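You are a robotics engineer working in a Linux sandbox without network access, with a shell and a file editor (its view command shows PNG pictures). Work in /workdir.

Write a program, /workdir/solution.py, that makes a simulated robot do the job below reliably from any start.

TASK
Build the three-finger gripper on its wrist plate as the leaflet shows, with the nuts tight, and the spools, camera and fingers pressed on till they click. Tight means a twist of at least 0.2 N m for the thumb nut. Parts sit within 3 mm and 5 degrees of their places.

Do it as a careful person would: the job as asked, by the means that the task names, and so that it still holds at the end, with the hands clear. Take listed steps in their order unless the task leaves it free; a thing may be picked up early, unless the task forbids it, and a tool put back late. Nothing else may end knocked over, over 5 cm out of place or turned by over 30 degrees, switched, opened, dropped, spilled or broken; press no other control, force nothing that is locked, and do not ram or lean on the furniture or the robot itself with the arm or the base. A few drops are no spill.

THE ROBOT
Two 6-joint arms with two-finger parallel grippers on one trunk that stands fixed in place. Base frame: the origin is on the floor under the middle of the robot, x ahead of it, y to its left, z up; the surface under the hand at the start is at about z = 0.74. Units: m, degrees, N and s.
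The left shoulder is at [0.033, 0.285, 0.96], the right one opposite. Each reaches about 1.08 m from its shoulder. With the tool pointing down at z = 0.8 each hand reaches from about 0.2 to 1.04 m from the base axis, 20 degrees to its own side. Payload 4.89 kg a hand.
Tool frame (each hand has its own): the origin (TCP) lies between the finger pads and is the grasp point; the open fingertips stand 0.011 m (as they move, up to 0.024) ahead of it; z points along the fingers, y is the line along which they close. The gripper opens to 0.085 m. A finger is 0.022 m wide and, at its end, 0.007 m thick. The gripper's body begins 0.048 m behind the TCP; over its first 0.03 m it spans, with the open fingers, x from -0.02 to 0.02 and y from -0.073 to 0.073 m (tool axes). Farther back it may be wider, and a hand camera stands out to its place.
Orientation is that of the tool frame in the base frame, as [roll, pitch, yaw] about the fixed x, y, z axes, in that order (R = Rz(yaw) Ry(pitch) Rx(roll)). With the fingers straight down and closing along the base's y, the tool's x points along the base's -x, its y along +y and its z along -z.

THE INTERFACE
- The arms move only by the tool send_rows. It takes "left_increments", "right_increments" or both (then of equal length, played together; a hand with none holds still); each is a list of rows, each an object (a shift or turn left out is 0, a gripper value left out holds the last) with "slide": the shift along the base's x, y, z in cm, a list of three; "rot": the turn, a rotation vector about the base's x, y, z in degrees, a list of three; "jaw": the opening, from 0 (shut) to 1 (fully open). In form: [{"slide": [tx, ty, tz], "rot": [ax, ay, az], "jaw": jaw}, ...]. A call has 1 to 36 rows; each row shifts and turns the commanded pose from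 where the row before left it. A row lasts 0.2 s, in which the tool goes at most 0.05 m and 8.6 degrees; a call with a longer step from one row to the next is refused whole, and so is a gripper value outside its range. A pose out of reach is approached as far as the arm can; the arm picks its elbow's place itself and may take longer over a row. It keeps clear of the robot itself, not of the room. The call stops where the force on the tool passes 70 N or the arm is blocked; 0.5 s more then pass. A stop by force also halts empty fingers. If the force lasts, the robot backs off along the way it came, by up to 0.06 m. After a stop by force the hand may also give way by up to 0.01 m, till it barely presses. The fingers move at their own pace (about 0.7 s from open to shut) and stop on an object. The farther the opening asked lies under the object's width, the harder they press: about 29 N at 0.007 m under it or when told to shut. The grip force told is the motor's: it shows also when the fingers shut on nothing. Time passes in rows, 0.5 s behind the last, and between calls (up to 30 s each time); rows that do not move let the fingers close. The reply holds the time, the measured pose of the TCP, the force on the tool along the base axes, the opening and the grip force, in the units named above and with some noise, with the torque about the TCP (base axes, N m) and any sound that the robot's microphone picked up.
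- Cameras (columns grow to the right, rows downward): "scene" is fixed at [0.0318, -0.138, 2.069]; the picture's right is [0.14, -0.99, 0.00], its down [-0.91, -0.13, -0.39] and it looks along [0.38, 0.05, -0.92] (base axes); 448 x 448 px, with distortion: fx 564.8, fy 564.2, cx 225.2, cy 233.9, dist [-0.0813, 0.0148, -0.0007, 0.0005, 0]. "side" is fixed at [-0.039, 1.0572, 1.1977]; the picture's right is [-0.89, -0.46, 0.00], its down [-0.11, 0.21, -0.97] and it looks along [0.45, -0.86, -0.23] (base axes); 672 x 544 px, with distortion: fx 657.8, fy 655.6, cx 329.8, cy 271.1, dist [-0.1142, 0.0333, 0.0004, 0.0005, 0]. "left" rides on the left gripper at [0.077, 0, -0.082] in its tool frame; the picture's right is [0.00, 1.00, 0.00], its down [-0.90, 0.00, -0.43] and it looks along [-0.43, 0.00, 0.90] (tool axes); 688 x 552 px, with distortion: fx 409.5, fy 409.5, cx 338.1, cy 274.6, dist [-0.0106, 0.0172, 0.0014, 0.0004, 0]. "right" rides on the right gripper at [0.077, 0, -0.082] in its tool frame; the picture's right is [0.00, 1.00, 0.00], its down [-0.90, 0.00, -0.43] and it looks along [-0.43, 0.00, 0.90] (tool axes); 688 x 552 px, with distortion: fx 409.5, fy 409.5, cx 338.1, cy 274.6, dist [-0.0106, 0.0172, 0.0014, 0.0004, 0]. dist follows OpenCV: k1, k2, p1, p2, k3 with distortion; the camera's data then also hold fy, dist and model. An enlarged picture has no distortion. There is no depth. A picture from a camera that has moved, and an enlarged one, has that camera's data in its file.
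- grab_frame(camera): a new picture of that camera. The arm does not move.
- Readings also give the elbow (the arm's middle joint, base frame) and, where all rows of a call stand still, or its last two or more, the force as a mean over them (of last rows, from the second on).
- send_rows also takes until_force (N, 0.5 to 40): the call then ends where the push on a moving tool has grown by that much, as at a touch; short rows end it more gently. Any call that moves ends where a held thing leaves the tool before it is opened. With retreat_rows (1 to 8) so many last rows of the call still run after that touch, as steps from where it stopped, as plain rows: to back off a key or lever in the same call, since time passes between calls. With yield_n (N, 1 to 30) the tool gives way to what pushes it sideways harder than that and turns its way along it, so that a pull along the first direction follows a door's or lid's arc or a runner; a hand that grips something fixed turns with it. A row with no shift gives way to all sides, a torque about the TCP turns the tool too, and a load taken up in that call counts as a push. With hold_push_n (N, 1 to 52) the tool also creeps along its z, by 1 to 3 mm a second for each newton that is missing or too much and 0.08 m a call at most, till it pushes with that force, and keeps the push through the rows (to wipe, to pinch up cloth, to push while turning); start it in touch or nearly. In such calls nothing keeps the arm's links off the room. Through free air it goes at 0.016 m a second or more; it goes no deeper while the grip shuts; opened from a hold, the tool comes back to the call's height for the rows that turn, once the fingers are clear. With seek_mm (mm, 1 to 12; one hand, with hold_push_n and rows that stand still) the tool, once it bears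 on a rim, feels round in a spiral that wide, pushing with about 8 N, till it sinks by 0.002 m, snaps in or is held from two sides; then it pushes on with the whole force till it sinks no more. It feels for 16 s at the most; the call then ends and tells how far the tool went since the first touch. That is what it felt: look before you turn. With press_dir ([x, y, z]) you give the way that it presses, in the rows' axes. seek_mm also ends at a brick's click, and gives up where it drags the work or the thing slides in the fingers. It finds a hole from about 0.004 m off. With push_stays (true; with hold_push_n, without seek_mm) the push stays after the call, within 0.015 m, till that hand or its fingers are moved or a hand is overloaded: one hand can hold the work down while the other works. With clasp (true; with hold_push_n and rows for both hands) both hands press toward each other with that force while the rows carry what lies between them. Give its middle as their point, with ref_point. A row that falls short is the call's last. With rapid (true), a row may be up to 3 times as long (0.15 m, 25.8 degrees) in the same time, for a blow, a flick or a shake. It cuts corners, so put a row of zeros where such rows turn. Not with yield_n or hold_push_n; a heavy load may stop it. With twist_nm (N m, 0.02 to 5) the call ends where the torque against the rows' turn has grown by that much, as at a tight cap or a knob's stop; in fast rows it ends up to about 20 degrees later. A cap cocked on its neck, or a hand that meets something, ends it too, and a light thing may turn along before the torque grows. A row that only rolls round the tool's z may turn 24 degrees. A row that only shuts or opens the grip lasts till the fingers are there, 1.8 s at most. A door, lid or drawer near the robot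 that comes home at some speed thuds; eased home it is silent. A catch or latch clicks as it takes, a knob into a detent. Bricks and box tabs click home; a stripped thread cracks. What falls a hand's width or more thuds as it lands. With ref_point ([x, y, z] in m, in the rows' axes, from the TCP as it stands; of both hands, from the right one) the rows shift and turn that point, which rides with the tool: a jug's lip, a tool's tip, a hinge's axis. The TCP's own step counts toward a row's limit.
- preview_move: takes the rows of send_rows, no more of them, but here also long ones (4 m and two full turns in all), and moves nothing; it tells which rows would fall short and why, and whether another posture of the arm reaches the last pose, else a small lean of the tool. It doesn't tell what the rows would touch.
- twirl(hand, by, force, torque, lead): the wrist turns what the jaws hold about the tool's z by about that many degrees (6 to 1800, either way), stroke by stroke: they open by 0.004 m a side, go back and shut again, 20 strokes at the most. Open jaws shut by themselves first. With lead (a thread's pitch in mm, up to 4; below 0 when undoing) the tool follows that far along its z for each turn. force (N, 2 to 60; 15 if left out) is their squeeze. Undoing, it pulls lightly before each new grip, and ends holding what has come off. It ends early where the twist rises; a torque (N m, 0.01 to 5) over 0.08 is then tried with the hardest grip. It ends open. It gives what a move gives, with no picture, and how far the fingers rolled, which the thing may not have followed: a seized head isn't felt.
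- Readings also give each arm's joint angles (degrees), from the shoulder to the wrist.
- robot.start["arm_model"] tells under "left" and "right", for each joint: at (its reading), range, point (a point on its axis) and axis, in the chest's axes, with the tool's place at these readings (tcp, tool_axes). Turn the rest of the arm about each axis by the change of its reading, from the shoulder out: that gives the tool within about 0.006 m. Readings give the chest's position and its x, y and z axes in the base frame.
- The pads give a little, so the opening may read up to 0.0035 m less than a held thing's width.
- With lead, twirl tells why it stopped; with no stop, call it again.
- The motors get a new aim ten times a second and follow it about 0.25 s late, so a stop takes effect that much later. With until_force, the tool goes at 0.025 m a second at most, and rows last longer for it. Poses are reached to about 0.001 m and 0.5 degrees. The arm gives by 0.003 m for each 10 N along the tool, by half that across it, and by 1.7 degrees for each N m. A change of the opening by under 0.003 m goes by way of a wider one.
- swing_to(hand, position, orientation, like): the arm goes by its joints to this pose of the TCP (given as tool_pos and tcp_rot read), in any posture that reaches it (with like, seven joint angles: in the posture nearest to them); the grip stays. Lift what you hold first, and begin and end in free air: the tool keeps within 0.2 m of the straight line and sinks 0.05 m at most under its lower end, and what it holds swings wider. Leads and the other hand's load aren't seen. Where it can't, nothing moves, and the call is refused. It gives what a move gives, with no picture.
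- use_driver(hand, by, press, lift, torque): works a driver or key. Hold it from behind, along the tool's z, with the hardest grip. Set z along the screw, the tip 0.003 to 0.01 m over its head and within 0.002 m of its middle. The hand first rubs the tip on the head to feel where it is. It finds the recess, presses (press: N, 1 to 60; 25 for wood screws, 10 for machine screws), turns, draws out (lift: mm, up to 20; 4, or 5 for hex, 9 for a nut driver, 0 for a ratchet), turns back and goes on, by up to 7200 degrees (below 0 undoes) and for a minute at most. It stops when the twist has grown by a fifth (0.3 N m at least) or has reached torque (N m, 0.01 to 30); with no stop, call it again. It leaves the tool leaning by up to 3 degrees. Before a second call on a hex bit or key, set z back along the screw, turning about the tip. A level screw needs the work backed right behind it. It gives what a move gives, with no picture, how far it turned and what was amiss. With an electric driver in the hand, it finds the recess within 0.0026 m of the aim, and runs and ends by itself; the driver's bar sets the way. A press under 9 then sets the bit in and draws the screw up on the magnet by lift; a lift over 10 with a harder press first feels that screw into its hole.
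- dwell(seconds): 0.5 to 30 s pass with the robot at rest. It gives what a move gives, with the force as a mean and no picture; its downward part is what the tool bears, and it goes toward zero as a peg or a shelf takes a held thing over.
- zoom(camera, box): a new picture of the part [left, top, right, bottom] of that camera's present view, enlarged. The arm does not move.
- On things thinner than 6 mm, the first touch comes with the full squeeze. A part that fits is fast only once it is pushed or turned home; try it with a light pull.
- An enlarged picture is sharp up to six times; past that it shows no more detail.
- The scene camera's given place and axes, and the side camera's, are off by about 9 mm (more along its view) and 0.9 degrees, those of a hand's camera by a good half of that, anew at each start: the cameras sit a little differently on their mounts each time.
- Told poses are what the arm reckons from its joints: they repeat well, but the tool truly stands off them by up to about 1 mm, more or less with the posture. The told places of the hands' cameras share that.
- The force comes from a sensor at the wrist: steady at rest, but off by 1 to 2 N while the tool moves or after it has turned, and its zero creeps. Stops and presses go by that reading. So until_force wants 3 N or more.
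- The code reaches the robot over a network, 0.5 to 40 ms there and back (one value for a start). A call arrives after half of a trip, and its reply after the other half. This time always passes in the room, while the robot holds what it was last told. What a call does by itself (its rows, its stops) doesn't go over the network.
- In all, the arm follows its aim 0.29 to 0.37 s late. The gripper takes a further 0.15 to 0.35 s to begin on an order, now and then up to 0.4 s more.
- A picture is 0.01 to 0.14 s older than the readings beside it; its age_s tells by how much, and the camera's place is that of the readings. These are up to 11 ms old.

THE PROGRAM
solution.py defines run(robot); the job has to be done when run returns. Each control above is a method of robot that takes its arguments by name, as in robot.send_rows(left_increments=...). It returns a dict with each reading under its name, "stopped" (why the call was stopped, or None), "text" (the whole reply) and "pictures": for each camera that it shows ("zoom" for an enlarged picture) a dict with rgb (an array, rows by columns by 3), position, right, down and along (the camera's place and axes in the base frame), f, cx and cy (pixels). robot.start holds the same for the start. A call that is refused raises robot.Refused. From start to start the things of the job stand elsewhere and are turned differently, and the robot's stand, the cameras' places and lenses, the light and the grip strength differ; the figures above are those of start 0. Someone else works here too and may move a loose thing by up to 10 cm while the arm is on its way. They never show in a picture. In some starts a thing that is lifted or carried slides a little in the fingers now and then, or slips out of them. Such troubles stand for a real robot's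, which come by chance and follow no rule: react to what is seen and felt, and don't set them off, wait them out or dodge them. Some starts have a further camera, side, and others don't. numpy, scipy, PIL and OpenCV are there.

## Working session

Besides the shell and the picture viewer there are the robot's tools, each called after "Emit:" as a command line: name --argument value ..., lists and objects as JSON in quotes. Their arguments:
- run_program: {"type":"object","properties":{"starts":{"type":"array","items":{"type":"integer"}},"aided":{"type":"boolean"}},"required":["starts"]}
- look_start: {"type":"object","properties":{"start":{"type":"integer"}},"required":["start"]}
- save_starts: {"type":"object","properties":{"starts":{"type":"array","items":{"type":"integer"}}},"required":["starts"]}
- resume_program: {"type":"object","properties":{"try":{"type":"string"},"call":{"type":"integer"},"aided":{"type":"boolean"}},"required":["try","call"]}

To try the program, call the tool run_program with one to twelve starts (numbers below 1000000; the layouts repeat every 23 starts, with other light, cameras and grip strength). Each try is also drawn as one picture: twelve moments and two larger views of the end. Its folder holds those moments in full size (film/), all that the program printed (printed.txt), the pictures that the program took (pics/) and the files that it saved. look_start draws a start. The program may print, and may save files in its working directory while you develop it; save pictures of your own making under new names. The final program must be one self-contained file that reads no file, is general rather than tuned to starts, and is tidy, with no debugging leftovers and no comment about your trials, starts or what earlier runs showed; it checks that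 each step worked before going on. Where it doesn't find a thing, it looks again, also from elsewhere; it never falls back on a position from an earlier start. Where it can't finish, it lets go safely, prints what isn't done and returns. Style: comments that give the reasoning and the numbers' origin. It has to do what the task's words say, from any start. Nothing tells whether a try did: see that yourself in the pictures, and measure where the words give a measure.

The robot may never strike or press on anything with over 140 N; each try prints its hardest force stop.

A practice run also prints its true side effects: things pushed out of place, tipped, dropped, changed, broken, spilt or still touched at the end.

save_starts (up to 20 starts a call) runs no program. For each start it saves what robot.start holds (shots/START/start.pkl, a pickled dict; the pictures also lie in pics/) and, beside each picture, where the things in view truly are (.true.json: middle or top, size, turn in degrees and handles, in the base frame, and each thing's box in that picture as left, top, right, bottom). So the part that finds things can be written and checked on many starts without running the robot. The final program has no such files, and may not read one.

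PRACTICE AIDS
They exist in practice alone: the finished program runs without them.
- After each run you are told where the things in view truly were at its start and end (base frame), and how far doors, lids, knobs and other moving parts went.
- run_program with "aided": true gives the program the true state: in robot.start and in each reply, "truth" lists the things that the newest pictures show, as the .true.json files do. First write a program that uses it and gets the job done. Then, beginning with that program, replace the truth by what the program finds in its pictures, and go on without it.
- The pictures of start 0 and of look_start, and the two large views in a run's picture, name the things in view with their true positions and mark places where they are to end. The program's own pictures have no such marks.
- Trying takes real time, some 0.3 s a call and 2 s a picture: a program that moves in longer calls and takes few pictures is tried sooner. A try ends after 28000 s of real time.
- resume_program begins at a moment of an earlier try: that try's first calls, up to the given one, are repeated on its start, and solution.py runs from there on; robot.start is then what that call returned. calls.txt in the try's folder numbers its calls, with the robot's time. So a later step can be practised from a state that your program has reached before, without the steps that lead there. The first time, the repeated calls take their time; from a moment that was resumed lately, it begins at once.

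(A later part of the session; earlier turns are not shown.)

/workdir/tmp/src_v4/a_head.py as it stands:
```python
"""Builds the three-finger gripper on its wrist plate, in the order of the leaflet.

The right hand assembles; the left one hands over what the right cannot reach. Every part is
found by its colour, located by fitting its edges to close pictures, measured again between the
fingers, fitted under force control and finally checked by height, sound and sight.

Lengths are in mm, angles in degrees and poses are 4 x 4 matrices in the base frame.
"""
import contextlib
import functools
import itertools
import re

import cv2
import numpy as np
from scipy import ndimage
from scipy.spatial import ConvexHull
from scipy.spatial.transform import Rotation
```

```bash
cd /workdir && cat src/a_head.py src/b_geom.py src/c_parts.py
```

```text
"""Builds the three-finger gripper on its wrist plate, in the order of the leaflet.

Every part is found by its colour, located by fitting its edges to close pictures, taken by the arm
that gets at it best, measured again between the fingers, fitted under force control and finally
checked by height, sound and sight. A part that has been moved or has fallen is searched for, and
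set upright if need be.

Lengths are in mm, angles in degrees and poses are 4 x 4 matrices in the base frame.
"""
import contextlib
import functools
import itertools
import re

import cv2
import numpy as np
from scipy import ndimage
from scipy.spatial import ConvexHull
from scipy.spatial.transform import Rotation


class Setback(Exception):
    """A step did not work; it may be tried again."""


class Dropped(Setback):
    """The part is no longer between the fingers."""


def first_that_works(action, choices):
    """Tries the action with each choice in turn, till one brings no setback."""
    for choice in choices[:-1]:
        with contextlib.suppress(Setback):
            return action(choice)
    return action(choices[-1])


# ------------------------------------------------------------------------------------------------
# Poses and solids
# ------------------------------------------------------------------------------------------------

UP = np.array([0.0, 0.0, 1.0])
TABLE = 740.0               # the height of its top, as the task gives it


def shift(x=0.0, y=0.0, z=0.0):
    pose = np.eye(4)
    pose[:3, 3] = x, y, z
    return pose


def turn(x=0.0, y=0.0, z=0.0):
    """The turn by this rotation vector."""
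    pose = np.eye(4)
    pose[:3, :3] = cv2.Rodrigues(np.radians([x, y, z]))[0]
    return pose


def inverse(pose):
    back = np.eye(4)
    back[:3, :3] = pose[:3, :3].T
    back[:3, 3] = -pose[:3, 3] @ pose[:3, :3]
    return back


def carry(pose, points):
    """Where points that ride on the pose lie."""
    return np.asarray(points, float) @ pose[:3, :3].T + pose[:3, 3]


def nudged(pose, step, about=(0, 0, 0)):
    """The pose shifted by step[:3] and turned by step[3:] about a point of its own."""
    pivot = carry(pose, about)
    return shift(*(pivot + step[:3])) @ turn(*step[3:6]) @ shift(*-pivot) @ pose


def turn_between(a, b):
    """The rotation vector that takes one pose's axes to the other's."""
    return Rotation.from_matrix(b[:3, :3] @ a[:3, :3].T).as_rotvec(degrees=True)


def turn_onto(a, b):
    """The least turn that takes one direction to another."""
    axis = np.cross(a, b) + [0, 1e-12, 0]
    return axis / length(axis) * np.degrees(np.arctan2(length(axis), np.dot(a, b)))


def azimuth(vector):
    return np.degrees(np.arctan2(vector[1], vector[0]))


def near(a, b, distance, angle):
    return length((a - b)[:3, 3]) < distance and length(turn_between(a, b)) < angle


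def heading(pose):
    """The turn about the vertical, for an upright part and a tool that points down alike."""
    return np.degrees(np.arctan2(-pose[0, 1], pose[1, 1]))


def lean(pose):
    """How far the pose's z is from pointing up."""
    return np.degrees(np.arccos(np.clip(pose[2, 2], -1, 1)))


def wrap(angle):
    return (angle + 180) % 360 - 180


def length(vectors):
    return np.linalg.norm(vectors, axis=-1)


def ranked(trials):
    """Tuples that begin with a score, the best first."""
    return sorted(trials, key=lambda trial: -trial[0])


def circle(radius, at=(0, 0), corners=32):
    angles = np.arange(corners) * 2 * np.pi / corners
    return radius * np.c_[np.cos(angles), np.sin(angles)] + at


def oblong(width, depth, at=(0, 0)):
    return np.array([[-1, -1], [1, -1], [1, 1], [-1, 1]]) * [width / 2, depth / 2] + at


def rounded(outline, radius):
    """A convex outline, given anticlockwise, with its corners rounded."""
    outline, points = np.asarray(outline, float), []
    for before, corner, after in zip(np.roll(outline, 1, 0), outline, np.roll(outline, -1, 0)):
        first = np.arctan2(before[0] - corner[0], corner[1] - before[1])
        sweep = (np.arctan2(corner[0] - after[0], after[1] - corner[1]) - first) % (2 * np.pi)
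        angles = first + sweep * np.linspace(0, 1, 5)
        spokes = radius * np.c_[np.cos(angles), np.sin(angles)]
        points.append(corner - spokes[2] / np.cos(sweep / 2) + spokes)
    return np.vstack(points)


def layers(outline, *heights):
    return np.vstack([np.c_[outline, np.full(len(outline), z)] for z in heights])


def lathe(*profile, at=(0, 0)):
    """The points of a round solid, from pairs of radius and height."""
    return np.vstack([layers(circle(radius, at), z) for radius, z in profile])


def block(xs, ys, zs):
    return np.array(list(itertools.product(xs, ys, zs)), float)


class Shape:
    """A rigid thing: convex solids as (points, tone), and closed lines on its level faces as
    (points, +1 on a face that looks up or -1 on one that looks down)."""

    def __init__(self, solids, marks=(), spacing=1.5):
        self.solids, self.marks = solids, marks
        self.corners = np.vstack([points for points, _ in solids])
        self.middle = (self.corners.min(0) + self.corners.max(0)) / 2
        self.radius = length(self.corners - self.middle).max()
        self.height = self.corners[:, 2].max()
        self.planes, edges = [], []
        for points, _ in solids:
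            hull = ConvexHull(points)
            self.planes.append(np.unique(hull.equations.round(5), axis=0))
            normals = hull.equations[:, :3]
            for face, side in np.ndindex(hull.neighbors.shape):
                other = hull.neighbors[face, side]
                if face < other and normals[face] @ normals[other] < 0.9999:
                    ends = points[np.delete(hull.simplices[face], side)]
                    edges.append((*ends, normals[face], normals[other]))
        for points, facing in marks:
            edges += [(a, b, facing * UP, facing * UP)
                      for a, b in zip(points, np.roll(points, 1, 0))]
        samples = []
        for a, b, left, right in edges:
            count = max(1, round(length(b - a) / spacing))
            samples += [(a + (b - a) * (k + 0.5) / count, (b - a) / length(b - a), left, right)
                        for k in range(count)]
        self.points, self.tangents, self.left, self.right = np.array(samples).transpose(1, 0, 2)
        # Faces that meet at over 60 degrees are lit differently enough to show their edge.
        marked = (self.left == self.right).all(1)
        self.crease = marked | ((self.left * self.right).sum(1) < 0.5)
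        # A mark may lie up to 1 mm deep in its face, at the foot of a chamfer, and still show.
        self.proud = self.points + marked[:, None] * self.left

    def hides(self, eye, points, grown):
        """Which sight lines from the eye to the points pass through the solids."""
        hidden = np.zeros(len(points), bool)
        for planes in self.planes:
            start = planes[:, :3] @ eye + planes[:, 3] - grown
            rate = (points - eye) @ planes[:, :3].T + 1e-9
            enters = np.where(rate < 0, -start / rate, 0).max(1)
            leaves = np.where(rate > 0, -start / rate, 1).min(1)
            hidden |= enters < np.minimum(leaves, 1)
        return hidden

    def edges_from(self, eye):
        """The numbers of the edge points that show from there: outlines, creases and marks."""
        left = ((eye - self.points) * self.left).sum(1) > 0
        right = ((eye - self.points) * self.right).sum(1) > 0
        shown = np.flatnonzero((left != right) | (left & self.crease))
        return shown[~self.hides(eye, self.proud[shown], -0.1)]

    def undersides(self):
        """The normals of the faces that it can lie on: those that its centre of mass is over."""
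        centre = np.average([(points.min(0) + points.max(0)) / 2 for points, _ in self.solids], 0,
                            [ConvexHull(points).volume for points, _ in self.solids])
        planes = np.unique(ConvexHull(self.corners).equations.round(5), axis=0)
        normals, offsets = planes[:, :3], planes[:, 3]
        feet = centre - normals * (normals @ centre + offsets)[:, None]
        return normals[(feet @ normals.T + offsets).max(1) < 0.01]

    def distance(self, points):
        """How far the points are outside (a little too low off the corners)."""
        return np.min([(points @ planes[:, :3].T + planes[:, 3]).max(-1)
                       for planes in self.planes], axis=0)


def gap(some, others, enough=30.0):
    """The least room between two lists of (shape, pose); below 0 where they overlap."""
    for (a, at), (b, bt) in itertools.product(some, others):
        a_in_b = inverse(bt) @ at
        if b.distance(carry(a_in_b, a.middle)) - a.radius < enough:
            enough = min(enough, b.distance(carry(a_in_b, a.points)).min(),
                         a.distance(carry(inverse(a_in_b), b.points[::2])).min())
    return enough


def in_sight(eye, points, things, grown=0.0):
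    """Which of the points no (shape, pose) hides from the eye."""
    shown = np.ones(len(points), bool)
    for shape, pose in things:
        back = inverse(pose)
        start, ends = carry(back, eye), carry(back, points)
        miss = length(np.cross(shape.middle - start, ends - start)) / length(ends - start)
        close = shown & (miss < shape.radius + grown)
        if close.any():
            shown[close] = ~shape.hides(start, ends[close], grown)
    return shown


def grounded(shape, pose):
    """The pose raised or lowered till the shape rests on the table."""
    return shift(z=TABLE - carry(pose, shape.corners)[:, 2].min()) @ pose


# ------------------------------------------------------------------------------------------------
# The robot's hand, as its data and its own camera show it
# ------------------------------------------------------------------------------------------------

DOWN = turn(y=180)          # fingers down, the hand's camera looking ahead
HAND_CAMERA = shift(77, 0, -81.3) @ turn(y=-25.48) @ turn(z=90)
FULL_OPENING = 85.0
PAD_GIVE = 0.3              # the pads stand this much wider than the opening reads


def tip_ahead(opening):
    """How far the robot's fingertips stand ahead of the TCP: each rides on a 57.5 mm link."""
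    return np.sqrt(57.5 ** 2 - (opening / 2 - 5.7) ** 2) - 33.6


def jaw_shapes():
    """One of the robot's fingers, from the middle of its pad's front edge; y points outward."""
    face = np.vstack([rounded(oblong(22, 60, (0, -30)), 4.5)[10:], [(-11, -37.4), (11, -37.4)]])
    rubber, pad = (np.vstack([np.insert(face, 1, y, axis=1) for y in ys])
                   for ys in ((0, 1.3), (1.3, 6.6)))
    back = np.vstack([block((-7.5, 7.5), (6.6, 12), [-6]),
                      block((-7.5, 7.5), (6.6, 13.8), (-13, -38))])
    knuckle = np.vstack([block((-13.5, 13.5), (1.5, 15), [-38]),
                         block((-13.5, 13.5), (1.5, 30), [-45]),
                         block((-19.5, 19.5), (1.5, 42), [-70])])
    solids = [(points, None) for points in (rubber, pad, back, knuckle)]
    return Shape(solids[:2]), Shape(solids, spacing=3)


PAD, JAW = jaw_shapes()
# The rest of the hand in the tool frame: its linkage, its body, the camera and the flange.
HAND = Shape([(block((-20, 20), (-73, 73), (-90, -45)), None),
              (block((-56, 38), (-45, 45), (-145, -78)), None),
              (block((38, 104), (-20, 20), (-135, -74)), None),
              (block((-42, 42), (-42, 42), (-200, -145)), None)], spacing=8)


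def jaw_bodies(tool, opening):
    return [(JAW, tool @ turn(z=side) @ shift(0, opening / 2, tip_ahead(opening)))
            for side in (0, 180)]


def hand_room(tool, opening, things, enough):
    """The least room between the hand and the things. Its bulky part is known only roughly, and
    gets a margin."""
    return min(gap(jaw_bodies(tool, opening), things, enough),
               gap([(HAND, tool)], things, enough + 5) - 5)


# ------------------------------------------------------------------------------------------------
# The kit. All sizes were measured on the parts, in enlarged pictures from several sides.
# ------------------------------------------------------------------------------------------------

# Both plates have this outline; y runs from the straight edge to the single stud.
OUTLINE = rounded([(-70, -45), (70, -45), (70, 30), (30, 68), (-30, 68), (-70, 30)], 12)
STUDS = [(0, 53), (-56, -28), (56, -28)]
POCKETS = [(0, 0), (-31, 0), (31, 0)]
BOSS = (0, 4)
SOCKETS = [(0, -31), (-36, 28), (36, 28)]           # the wide one, for the thumb, comes first
SHAFT = (0, 9)
SERVO_OUTLINE = np.array([(-10, -20), (10, -20), (10, 15), (5, 20), (-5, 20), (-10, 15)])
RACK_SLOTS = [(60, 0), (0, 0), (-58, 0)]
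RACK_FLOOR = 4.0

# Heights on the wrist plate, from the table.
PLATE_TOP = 28.0
STUD_TOP = 89.4


def bore(radius, top, chamfer=0.8):
    """The marks that a through hole makes on both ends of a round part."""
    return [(layers(circle(radius + chamfer - depth), z - way * depth), way)
            for z, way in ((top, 1), (0, -1)) for depth in {0, chamfer}]


# Bare metal ("steel") is pale where it faces the ceiling and mirrors its surroundings elsewhere.
WRIST = Shape([(layers(OUTLINE, 12.4, PLATE_TOP - 0.4), "dark")]        # less its bevels
              + [(lathe((4, PLATE_TOP - 0.4), (4, STUD_TOP - 3), (3, STUD_TOP), at=at), None)
                 for at in STUDS])
CLAMPED_WRIST = Shape(WRIST.solids
                      + [(layers(oblong(24, 24, (x, 0)), 0, 3), "pale") for x in (-86, 86)]
                      + [(layers(oblong(150, 52), 0, 12), None)])
RACK = Shape([(layers(rounded(oblong(166, 40), 5), 0, 14), "pale"),
              (layers(oblong(214, 24), 0, 5), None)])
# The leaflet is an A3 board that leans back on a prop.
LEAFLET = Shape([(np.vstack([block((-210, 210), [y], [z])
                             for y, z in ((0, 0), (140, 262), (190, 0))]), "pale")], spacing=6)

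SERVO = Shape([(np.vstack([layers(SERVO_OUTLINE * [0.9, 0.95], 0),
                           layers(SERVO_OUTLINE, 1, 26)]), "blue"),
               (np.vstack([layers(SERVO_OUTLINE, 26, 35.1),
                           layers(SERVO_OUTLINE * [0.92, 0.96], 36)]), "dark"),
               (lathe((3, 36), (3, 44.2), (2.2, 45), at=SHAFT), "gold")])
SPOOL = Shape([(lathe((11.5, 0), (12, 0.5), (12, 3.2)), "steel"),
               (lathe((11.8, 3.2), (11.8, 9.1)), None),
               (lathe((12, 9.1), (12, 12)), "steel")], bore(3.15, 12))
PILLAR = Shape([(lathe((8.6, 0), (9, 0.4), (9, 41.5), (8.2, 42)), "steel")], bore(4.5, 42))
PALM = Shape([(layers(OUTLINE, 0, 6), "dark"), (lathe((12, 6), (12, 25.7), at=BOSS), "dark")]
             + [(layers(rounded(oblong(width, 22, at), 3), 6, 15.8), "rim")
                for at, width in zip(SOCKETS, (34, 28, 28))],
             [(layers(circle(4.75, at), z), way) for at in STUDS for z, way in ((6, 1), (0, -1))])
NUT = Shape([(lathe((8, 0), (9, 1), (9, 10)), "gold"), (lathe((12.8, 10), (12.8, 22)), "gold")],
            bore(4.6, 22, 0))
CAMERA = Shape([(lathe((14.3, 0), (15.4, 1.1), (15.4, 13.1), (15, 14.6), (14, 15.6), (12.5, 16)),
                 "teal")], [(layers(circle(7), 16), 1), (layers(circle(12), 0), -1)])
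TIP = Shape([(lathe((8.8, 0), (9.5, 0.7), (9.5, 21.2), (9.1, 22.8), (8, 23.9), (6.4, 24.3)),
              "dark")], [(layers(circle(5.5), 0), -1)])


def finger_shape(width):
    """A finger as it stands, with its knee toward +y."""
    foot = np.array([(3 - width / 2, -6), (width / 2 - 3, -6), (width / 2, 6), (-width / 2, 6)])
    root, knee, end = (layers(oblong(width - 0.3, depth, (0, y)), z)
                       for depth, y, z in ((13.6, 0, 10.5), (15.6, 6.5, 46.2), (13.8, 0, 77.8)))
    return Shape([(layers(foot, 0, 10.5), "red"), (np.vstack([root, knee]), "red"),
                  (np.vstack([knee, end]), "red"), (lathe((5, 77.8), (5, 90.3), (4, 91.3)), "red")])


FINGER, THUMB = finger_shape(18), finger_shape(24)
FULL_RACK = Shape(RACK.solids + [(layers(oblong(18, 14, at), 14, 82), "red") for at in RACK_SLOTS])


class Kind:
    """A kind of part, and how it is found, held and fitted.

    tone, area: its main colour from above, and how many mm2 of that may show as it stands
    sides: (turn of the jaws about its z, its width between them); a round part takes any turn
    waist: the heights between which it has that width
    hold: where the robot's fingertips lie to fit it, in the part's own frame
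    sinks: how far it goes from the first touch to its seat
    joint: what keeps it there: "weight", "friction", "catch" or "thread"
    """

    def __init__(self, name, shape, tone, area, sides, waist, hold, sinks, joint):
        self.name, self.shape, self.tone, self.area = name, shape, tone, area
        self.hold, self.sinks, self.joint = hold, sinks, joint
        # Seen from the side, a servo's blue case tells it from the dark plates.
        self.side_tone = "blue" if shape is SERVO else tone
        # How well edges and colours must suit; bare metal mirrors the wood and shows few edges.
        self.clarity = 0.36 if tone == "pale" else 0.52
        self.glimpse = 1000 if shape is PALM else 40        # a patch of so many mm2 is worth a look
        self.reversible = shape in (SPOOL, PILLAR)
        self.top_heavy = shape in (FINGER, THUMB)           # stands only in a slot or a socket
        self.round = np.isscalar(sides)
        sides = [(yaw, sides) for yaw in range(0, 360, 15)] if self.round else sides
        # Grips from above: the tool's pose in the part's frame, and the width.
        self.grips = [(shift(*hold) @ turn(z=yaw) @ shift(z=tip_ahead(width)) @ DOWN, width)
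                      for yaw, width in sides]
        # Where else it can be pinched: a frame whose z runs along the waist and whose y goes from
        # pad to pad, the width, and the waist's length.
        self.pinches = [(shift(*hold[:2], np.mean(waist)) @ turn(z=yaw), width, np.ptp(waist))
                        for yaw, width in sides]
        if shape is SERVO:          # its flat sides can also be pinched off their middles
            self.pinches = [(frame @ shift(x), width, waist)
                            for frame, width, waist in self.pinches for x in (0, -6, 6)]
        # The palm plate is too broad to turn over in a short fall.
        self.undersides = [-UP] if shape is PALM else shape.undersides()
        if self.top_heavy:          # across either of a finger's leaning links
            self.pinches += [(shift(0, 3.2, z) @ turn(x=slant) @ turn(z=yaw), 14.4, 24)
                             for z, slant in ((28, -9.5), (60, 11.5)) for yaw in (0, 180)]
        if self.round:              # end to end, for one that has rolled up against something
            self.pinches += [(shift(*shape.middle) @ turn(x=angle), shape.height, 12)
                             for angle in (90, -90)]
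            self.undersides = [np.array([np.sqrt(1 - z ** 2), 0, z])
                               for z in np.unique(self.undersides[:, 2].round(2))]

    def awry(self, pose):
        """How far a pose is from the best to leave it in: upright, if it will stand."""
        return abs(lean(pose) - 90 * self.top_heavy)

    def rests(self, grip):
        """Poses on the table that the part can be left in with this grip, the best first."""
        sides = self.undersides
        if self.round:
            way = grip[:3, 2] if abs(grip[2, 1]) > 0.7 else np.cross(grip[:3, 1], UP)
            sides = np.vstack([carry(turn(z=azimuth(way) + flip), sides) for flip in (0, 180)])
        rests = [turn(*turn_onto(side, -UP)) for side in sides if abs(side @ grip[:3, 1]) < 0.25]
        return [grounded(self.shape, rest) for rest in sorted(rests, key=self.awry)]


KINDS = {kind.name: kind for kind in (
    # Turned any other way on the palm's boss, the jaws would meet its sockets.
    Kind("palm plate", PALM, "dark", (5000, 22000), [(90, 24), (270, 24)],
         (17, 25), (*BOSS, 12), 20, "weight"),
    Kind("servo", SERVO, "dark", (450, 4000), [(90, 20), (270, 20), (0, 40), (180, 40)],
         (1, 35), (0, 0, 18), 10, "weight"),
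    Kind("finger tip", TIP, "dark", (180, 1400), 19, (1, 21), (0, 0, 5), 13, "friction"),
    Kind("thumb nut", NUT, "gold", (250, 1600), 25.5, (10, 22), (0, 0, 11), 13, "thread"),
    Kind("camera", CAMERA, "teal", (300, 1400), 31, (1, 13), (0, 0, 2.5), 8, "catch"),
    Kind("spool", SPOOL, "pale", (250, 900), 24, (0, 12), (0, 0, 2), 9, "catch"),
    Kind("pillar", PILLAR, "pale", (80, 1000), 18, (0, 42), (0, 0, 22), 62, "weight"),
    Kind("thumb", THUMB, "red", (0, 0), [(90, 24), (270, 24)], (14, 74), (0, 3, 44), 10, "catch"),
    Kind("finger", FINGER, "red", (0, 0), [(90, 18), (270, 18)], (14, 74), (0, 3, 44), 10, "catch"),
)}

# The leaflet's steps: the kind of part, the number of the step whose part carries it (None for
# the wrist plate), and its seat on that.
PALM_LEVEL = PLATE_TOP + PILLAR.height
STEPS = ([("servo", None, shift(*pocket, 18)) for pocket in POCKETS]
         + [("spool", servo, shift(*SHAFT, 36)) for servo in (0, 1, 2)]
         + [("pillar", None, shift(*stud, PLATE_TOP)) for stud in STUDS]
         + [("palm plate", None, shift(z=PALM_LEVEL))]
         + [("thumb nut", None, shift(*stud, PALM_LEVEL + 6)) for stud in STUDS]
         + [("camera", 9, shift(*BOSS, 18)), ("thumb", 9, shift(*SOCKETS[0], 6) @ turn(z=180))]
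         + [("finger", 9, shift(*socket, 6)) for socket in SOCKETS[1:]]
         + [("finger tip", finger, shift(z=78)) for finger in (14, 15, 16)])
```

```bash
cd /workdir && cat src/d_match.py src/e_find.py
```

```text
# ------------------------------------------------------------------------------------------------
# Pictures, and fitting shapes to their edges
# ------------------------------------------------------------------------------------------------

def sample(image, pixels):
    """The image between its pixels; pixels is (rows, columns, 2)."""
    pixels = np.asarray(pixels, np.float32)
    return cv2.remap(image, pixels[..., 0], pixels[..., 1], cv2.INTER_LINEAR,
                     borderMode=cv2.BORDER_REPLICATE)


class Picture:
    """An enlarged (so undistorted) picture. Its camera stands off the told pose by `mount`."""

    def __init__(self, data, mount=np.eye(4), error=0.0):
        self.rgb = np.asarray(data["rgb"], np.float32)
        self.size = np.array(self.rgb.shape[1::-1])
        self.focal = data["f"]
        self.centre = np.array([data["cx"], data["cy"]]) - 0.5
        self.told = shift(*1000 * np.array(data["position"]) + error)
        axes = np.array([data["right"], data["down"], data["along"]]).T
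        self.told[:3, :3] = Rotation.from_matrix(axes).as_matrix()
        self.pose = self.told @ mount
        self.smooth = cv2.GaussianBlur(self.rgb, (0, 0), 1.1)
        self.slopes = [cv2.Sobel(self.smooth, cv2.CV_32F, *way) / 8 for way in ((1, 0), (0, 1))]
        # Most of a picture is plain, so its median slope is the grain.
        self.grain = max(0.3, np.median(length(self.slopes[0][::4, ::4])))
        self.jaws = []

    def pixels(self, seen):
        """Where points, given in the camera's frame, show."""
        return seen[..., :2] / np.maximum(seen[..., 2:], 1) * self.focal + self.centre

    def project(self, points):
        return self.pixels(carry(inverse(self.pose), points))

    def locate(self, pixels, z):
        """The points at height z that show at these pixels."""
        flat = (np.asarray(pixels, float) - self.centre) / self.focal
        rays = np.insert(flat, 2, 1, axis=-1) @ self.pose[:3, :3].T
        return self.pose[:3, 3] + rays * (z - self.pose[2, 3]) / np.minimum(rays[..., 2:], -0.01)

    def contains(self, pixels, border=4):
        return ((pixels > border) & (pixels < self.size - 1 - border)).all(-1)

    def shows(self, points, cover, grown=0.8):
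        """Which points are in the frame and behind neither the jaws nor the covering things."""
        return (self.contains(self.project(points))
                & in_sight(self.pose[:3, 3], points, self.jaws + list(cover), grown))

    def contrast(self, pixels, normals):
        """The colour's slope across an edge, at (edge points, trial places, 2)."""
        return length(sum(sample(slope, pixels) * normals[:, k, None, None]
                          for k, slope in enumerate(self.slopes)))

    def trust(self, contrast):
        """From 0 for grain to 1 for a clear edge; the strongest edges count no more than that."""
        return contrast ** 2 / (contrast ** 2 + (3.5 * self.grain) ** 2)


class Outline:
    """The edges of one shape in one picture, and where the picture has edges near them."""

    def __init__(self, picture, shape, pose, cover=()):
        self.picture = picture
        shown = shape.edges_from(carry(inverse(pose), picture.pose[:3, 3]))
        free = picture.shows(carry(pose, shape.points[shown]), cover)
        self.share = free.mean()
        self.points, self.tangents = shape.points[shown[free]], shape.tangents[shown[free]]
        seen = carry(inverse(picture.pose) @ pose, self.points)
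        self.at = picture.pixels(seen)
        along = picture.project(carry(pose, self.points + 0.1 * self.tangents)) - self.at
        self.normals = along[:, ::-1] * [1, -1] / (length(along)[:, None] + 1e-9)
        self.scale = picture.focal / max(carry(inverse(picture.pose) @ pose, shape.middle)[2], 1)
        self.found, self.weights = self.at, np.zeros(len(self.at))

    def slide(self, reach):
        """Shifts the whole outline to where it lies on the most edges."""
        span = reach * self.scale
        steps = np.arange(-span, span, max(1.5, span / 25))
        trials = np.array(list(itertools.product(steps, steps)))
        some = slice(None, None, 1 + len(self.at) // 150)
        contrast = self.picture.contrast(self.at[some, None] + trials, self.normals[some])
        score = np.log1p(contrast / (3.5 * self.picture.grain)).mean(0)
        score *= 1 - 0.1 * (length(trials) / span) ** 2
        self.found, self.weights = self.at + trials[score.argmax()], np.ones(len(self.at))

    def snap(self, reach):
        """Finds, across the outline at each point, the best edge within reach."""
        span = max(2.5, reach * self.scale)
        steps = np.arange(-np.ceil(span) - 1, np.ceil(span) + 2)
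        trials = self.at[:, None] + steps[:, None] * self.normals[:, None]
        contrast = self.picture.contrast(trials, self.normals)
        before, here, after = contrast[:, :-2], contrast[:, 1:-1], contrast[:, 2:]
        peaks = here * ((here >= before) & (here > after))
        best = (np.sqrt(peaks) * np.exp(-0.5 * (steps[1:-1] / span) ** 2)).argmax(1)
        pick = np.arange(len(best)), best
        bend = np.minimum(before[pick] - 2 * here[pick] + after[pick], -1e-6)
        offset = steps[1:-1][best] + np.clip((before[pick] - after[pick]) / (2 * bend), -1, 1)
        self.found = self.at + offset[:, None] * self.normals
        self.weights = self.picture.trust(peaks[pick])

    def misses(self, pose):
        """How far, in mm, the shape at this pose is from the edges found."""
        now = self.picture.project(carry(pose, self.points))
        return ((now - self.found) * self.normals).sum(1) / self.scale

    def support(self):
        """The share of the outline that lies on an edge of the picture."""
        if len(self.at) < 8:
            return 0.0
        self.snap(0.6)
        off = length(self.found - self.at) / max(1.2, 0.45 * self.scale)
        return float(np.mean(self.weights / (1 + off ** 4)))


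def adjust(sights, spread, search, reaches=(1.5, 0.8, 0.5), numbers=0.0):
    """Finds the numbers that put shapes on their pictures' edges.

    sights(numbers) lists (picture, shape, pose, cover); `spread` is how far from 0 each number
    is expected to be, and `search` how far off the shapes may show at first.
    """
    spread = np.asarray(spread, float)
    free = np.flatnonzero(spread)
    numbers = numbers + np.zeros(len(spread))
    for stage, reach in enumerate((search,) + tuple(reaches)):
        if not reach:
            continue
        outlines = [Outline(*sight) for sight in sights(numbers)]
        for outline in outlines:
            if len(outline.at):
                outline.snap(reach) if stage else outline.slide(reach)

        def misses(trial):
            return np.concatenate([outline.misses(sight[2])
                                   for outline, sight in zip(outlines, sights(trial))])

        # Neighbouring points err alike, so an outline counts as at most 60 readings. They are
        # good to 0.15 mm in the end, and worse while wrong edges are within reach.
        error = 0.6 * (reach - 0.25) if stage else 0.1 * reach
        trust = np.concatenate([o.weights * 60 / max(60, len(o.at)) for o in outlines]) / error ** 2
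        miss = misses(numbers)
        slopes = np.array([(misses(numbers + 0.01 * spread * (np.arange(len(spread)) == k)) - miss)
                           / 0.01 for k in free]).T
        step = np.zeros(len(free))
        for _ in range(5):
            weighted = slopes.T * trust / (1 + ((miss + slopes @ step) / (0.4 * reach)) ** 2)
            step = np.linalg.solve(weighted @ slopes + np.eye(len(free)),
                                   -weighted @ miss - numbers[free] / spread[free])
        numbers[free] += step * spread[free]
    return numbers


def fit(pictures, shape, pose, spread, search, cover=(), about=None, **options):
    """The pose near the given one that suits the pictures best, and its support in them."""
    about = shape.middle if about is None else about
    step = adjust(lambda s: [(p, shape, nudged(pose, s, about), cover) for p in pictures],
                  spread, search, **options)
    pose = nudged(pose, step, about)
    return pose, np.mean([Outline(p, shape, pose, cover).support() for p in pictures])


# ------------------------------------------------------------------------------------------------
# Finding things by their colours
# ------------------------------------------------------------------------------------------------

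PAINTS = ("dark", "gold", "red", "blue", "teal")     # tones that look alike from all sides


def ramp(values, none, full):
    return np.clip((values - none) / (full - none), 0, 1).astype(np.float32)


def table_colour(picture):
    """The commonest warm colour: the bare wood. Colours are judged against it, which takes out
    the light and the camera's cast."""
    rgb = picture.smooth[::3, ::3].reshape(-1, 3) + 4
    red, blue = np.log(rgb[:, 0] / rgb[:, 1]), np.log(rgb[:, 2] / rgb[:, 1])
    warm = (rgb[:, 1] > 50) & (red - blue > 0.2) & (red - blue < 0.8) & (abs(red - 0.1) < 0.2)
    if warm.mean() < 0.03:
        raise Setback("the table is not in view")
    counts, edges = np.histogram(blue[warm], 45, (-0.7, 0.2))
    mode = edges[ndimage.gaussian_filter1d(counts * 1.0, 1).argmax()] + 0.01
    return np.median(rgb[warm & (abs(blue - mode) < 0.05)], axis=0)


def tone_maps(picture, wood):
    """For each tone, how well each pixel has it, from 0 to 1."""
    relative = (picture.smooth + 4) / wood
    red, blue = (np.log(relative[..., k] / relative[..., 1]) for k in (0, 2))
    light = relative.mean(2)
    bare = ramp(abs(red), 0.12, 0.07) * ramp(blue, 0.13, 0.08) * ramp(blue, -0.22, -0.14)
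    # The lamps light the table unevenly, so brightness is set against the wood nearby.
    lit = (bare * (light > 0.6))[::8, ::8] + 1e-4
    nearby = ndimage.gaussian_filter(lit * (light[::8, ::8] - 1) * (lit > 0.01), 8)
    light = light / cv2.resize(1 + nearby / ndimage.gaussian_filter(lit, 8), tuple(picture.size))
    plain = ramp(abs(red + 0.08), 0.3, 0.2)
    sheen = 0.4 * blue.clip(0, 0.3)         # black plastic mirrors the lamps, and turns bluish
    # Each ramp lies between the parts' own colours and those of the wood, in light and in shade.
    return {"any": 1 - bare * ramp(light, 0.42, 0.52),
            "dark": ramp(light - sheen, 0.52, 0.4) * plain * ramp(blue, -0.4, -0.25),
            "pale": ramp(light, 0.5, 0.62) * ramp(blue, 0.07, 0.15) * ramp(blue, 0.7, 0.55) * plain,
            "gold": ramp(blue, -0.2, -0.4) * ramp(red, -0.04, 0.03) * ramp(red, 0.6, 0.45),
            "red": ramp(red, 0.35, 0.55) * ramp(blue, -0.2, -0.05),
            "blue": ramp(blue - 0.3 * (light - 0.6).clip(0), 0.29, 0.37),
            "teal": ramp(red, -0.35, -0.55) * ramp(blue, 0.6, 0.45) * ramp(blue, 0, 0.1)}


def fill(canvas, pixels, value):
    hull = cv2.convexHull(np.round(pixels * 16).astype(np.int32))
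    cv2.fillConvexPoly(canvas, hull, value, shift=4)


def paint(picture, shape, pose):
    """How the shape would look: the corner of its patch in the picture, and masks for its tones,
    for its holes and for a halo round it."""
    scale = picture.focal / length(carry(pose, shape.middle) - picture.pose[:3, 3])
    blur, halo = 1 + round(scale), 4 + round(3 * scale)
    extent = picture.project(carry(pose, shape.corners)).clip(-300, picture.size + 300)
    corner = np.floor(extent.min(0)).astype(int) - halo
    canvas = np.zeros((np.ceil(extent.max(0)).astype(int) + halo + 1 - corner)[::-1], np.uint8)
    tones = ("", None, "hole", "pale") + PAINTS
    placed = [(carry(pose, points), tone) for points, tone in shape.solids]
    upright = abs(pose[2, 2]) > 0.7
    top = max(points[:, 2].max() for points, _ in placed)
    for points, tone in sorted(placed, key=lambda solid: solid[0][:, 2].max() if upright
                               else -length(solid[0].mean(0) - picture.pose[:3, 3])):
        colour = tone if tone in tones else "pale" if tone == "steel" and not upright else None
        fill(canvas, picture.project(points) - corner, tones.index(colour))
        upper = points[points[:, 2] > (top if tone == "steel" else points[:, 2].max()) - 2]
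        if tone in ("steel", "rim") and len(upper):
            fill(canvas, picture.project(upper) - corner, tones.index("pale"))
            if tone == "rim":
                fill(canvas, picture.project(0.7 * upper + 0.3 * upper.mean(0)) - corner, 1)
    for points, facing in shape.marks:
        black = shape in (SPOOL, PILLAR) or (shape, facing) == (CAMERA, 1)     # a bore, or the lens
        if black and facing * pose[2, 2] > 0.7:
            fill(canvas, picture.project(carry(pose, points)) - corner, tones.index("hole"))
    away = cv2.distanceTransform((canvas == 0).astype(np.uint8), cv2.DIST_L2, 3)
    masks = {tone: canvas == k for k, tone in enumerate(tones) if tone}
    masks["halo"] = (away > blur) & (away <= halo)
    # A sliver is lost in the lens's blur.
    return corner, {tone: mask.astype(np.float32) for tone, mask in masks.items()
                    if ndimage.binary_erosion(mask).any()}


class Tones:
    """A picture's tones, less what things already known account for. Where a tone is `sought`,
    known things of other tones hide only what lies behind them."""

    def __init__(self, picture, wood, known=(), sought=None):
        self.picture, self.sought = picture, sought
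        self.maps = tone_maps(picture, wood)
        # Per pixel: how high the nearest known surface is, and whether it accounts for the tone.
        self.floor = np.full(picture.rgb.shape[:2], TABLE - 1, np.float32)
        self.spent = np.zeros_like(self.floor)
        self.cover = []
        for body in picture.jaws + list(known):
            self.explain(*body)

    def explain(self, shape, pose):
        self.cover.append((shape, pose))
        picture, eye = self.picture, self.picture.pose[:3, 3]
        for (points, tone), planes in zip(shape.solids, shape.planes):
            seen = carry(inverse(picture.pose) @ pose, points)
            front, back = seen[seen[:, 2] > 20], seen[seen[:, 2] <= 20, None]
            if not len(front):
                continue
            # A solid that reaches behind the camera is cut off before it.
            cut = front + (back - front) * ((20 - front[:, 2:]) / (back - front)[..., 2:])
            covered = np.zeros(self.floor.shape, np.uint8)
            fill(covered, picture.pixels(np.vstack([front, *cut])), 1)
            where = cv2.dilate(covered, np.ones((5, 5))).nonzero()
            if self.sought:
                rays = (picture.locate(np.c_[where[::-1]], eye[2] - 1) - eye) @ pose[:3, :3]
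                away = planes @ inverse(pose) @ picture.pose[:, 3]
                depths = away[away > 0] / np.maximum(-rays @ planes[away > 0, :3].T, 1e-6)
                z = np.maximum(eye[2] - depths.max(1, initial=0), carry(pose, points)[:, 2].min())
                nearer = z > self.floor[where]
                where = where[0][nearer], where[1][nearer]
                self.floor[where] = z[nearer]
            else:
                self.floor[where] = eye[2]
            self.spent[where] = self.sought in (None, tone) or tone not in PAINTS

    def spots(self, tone, height, least=60):
        """The patches of a tone, taken to lie that high over what is under them: each one's
        middle, radius and area, the largest first."""
        _, labels, boxes, middles = cv2.connectedComponentsWithStats(
            (self.maps[tone] - self.spent > 0.5).astype(np.uint8))
        spots = []
        for label in np.flatnonzero(boxes[:, 4] > 20)[1:]:
            z = np.median(self.floor[labels == label]) + height
            point = self.picture.locate(middles[label], z)
            scale = self.picture.focal / carry(inverse(self.picture.pose), point)[2]
            spots.append((point, boxes[label, 2:4].max() / 2 / scale, boxes[label, 4] / scale ** 2))
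        return sorted((spot for spot in spots if spot[2] > least), key=lambda spot: -spot[2])

    def compare(self, shape, pose, tone, reach=0.0):
        """How well the shape's colours suit the picture, from 0 to 1, at the best place within
        reach, and its pose there. `tone` is its main one, which holes and halo must lack."""
        corner, masks = paint(self.picture, shape, pose)
        if tone not in masks:
            return 0.0, pose
        middle = carry(pose, shape.middle)
        span = round(reach * self.picture.focal / length(middle - self.picture.pose[:3, 3]))
        size = np.array(masks[tone].shape[::-1]) + 2 * span

        def window(image):
            offset = np.float32([[1, 0, span - corner[0]], [0, 1, span - corner[1]]])
            return cv2.warpAffine(image, offset, tuple(size), flags=cv2.INTER_NEAREST)

        floor = window(self.floor)
        visible = ((floor > 0) & (floor < max(middle[2], TABLE))).astype(np.float32)
        telling = visible * (1 - window(self.spent))
        total, weights = 0.0, 0.0
        for name, mask in masks.items():
            if name == "blue" != tone:      # from above, the blue sides are too dim to tell
                name = "any"
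            opening = telling if name in (tone, "halo") else visible
            has = window(self.maps[name]) if name in self.maps else 1 - window(self.maps[tone])
            agrees, shown = (cv2.matchTemplate(image * opening, mask / mask.sum(), cv2.TM_CCORR)
                             for image in (has, 1))
            # What is hidden tells nothing, but the main tone has to be seen.
            doubt = 0.5 * (1 - shown) if name == tone else 0.02
            share = (agrees + (0.2 if name == tone else 0.6) * doubt) / (shown + doubt)
            weight = 2 if name == tone else 0.5 if (name, tone) == ("hole", "pale") else 1
            total, weights = total + weight * np.log(share.clip(0.02, 1)), weights + weight
        row, column = np.unravel_index(total.argmax(), total.shape)
        pixel = self.picture.project(middle) + [column - span, row - span]
        moved = self.picture.locate(pixel, middle[2]) - middle
        return float(np.exp(total.max() / weights)), shift(*moved) @ pose

    def best(self, shape, tone, spot, reach, step):
        """The scores and poses of the shape standing near a spot, at all headings, best first."""
        trials = [shift(*spot[:2], TABLE) @ turn(z=angle) @ shift(*-shape.middle[:2])
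                  for angle in np.arange(0, 360, step)]
        return ranked(self.compare(shape, pose, tone, reach) for pose in trials)
```

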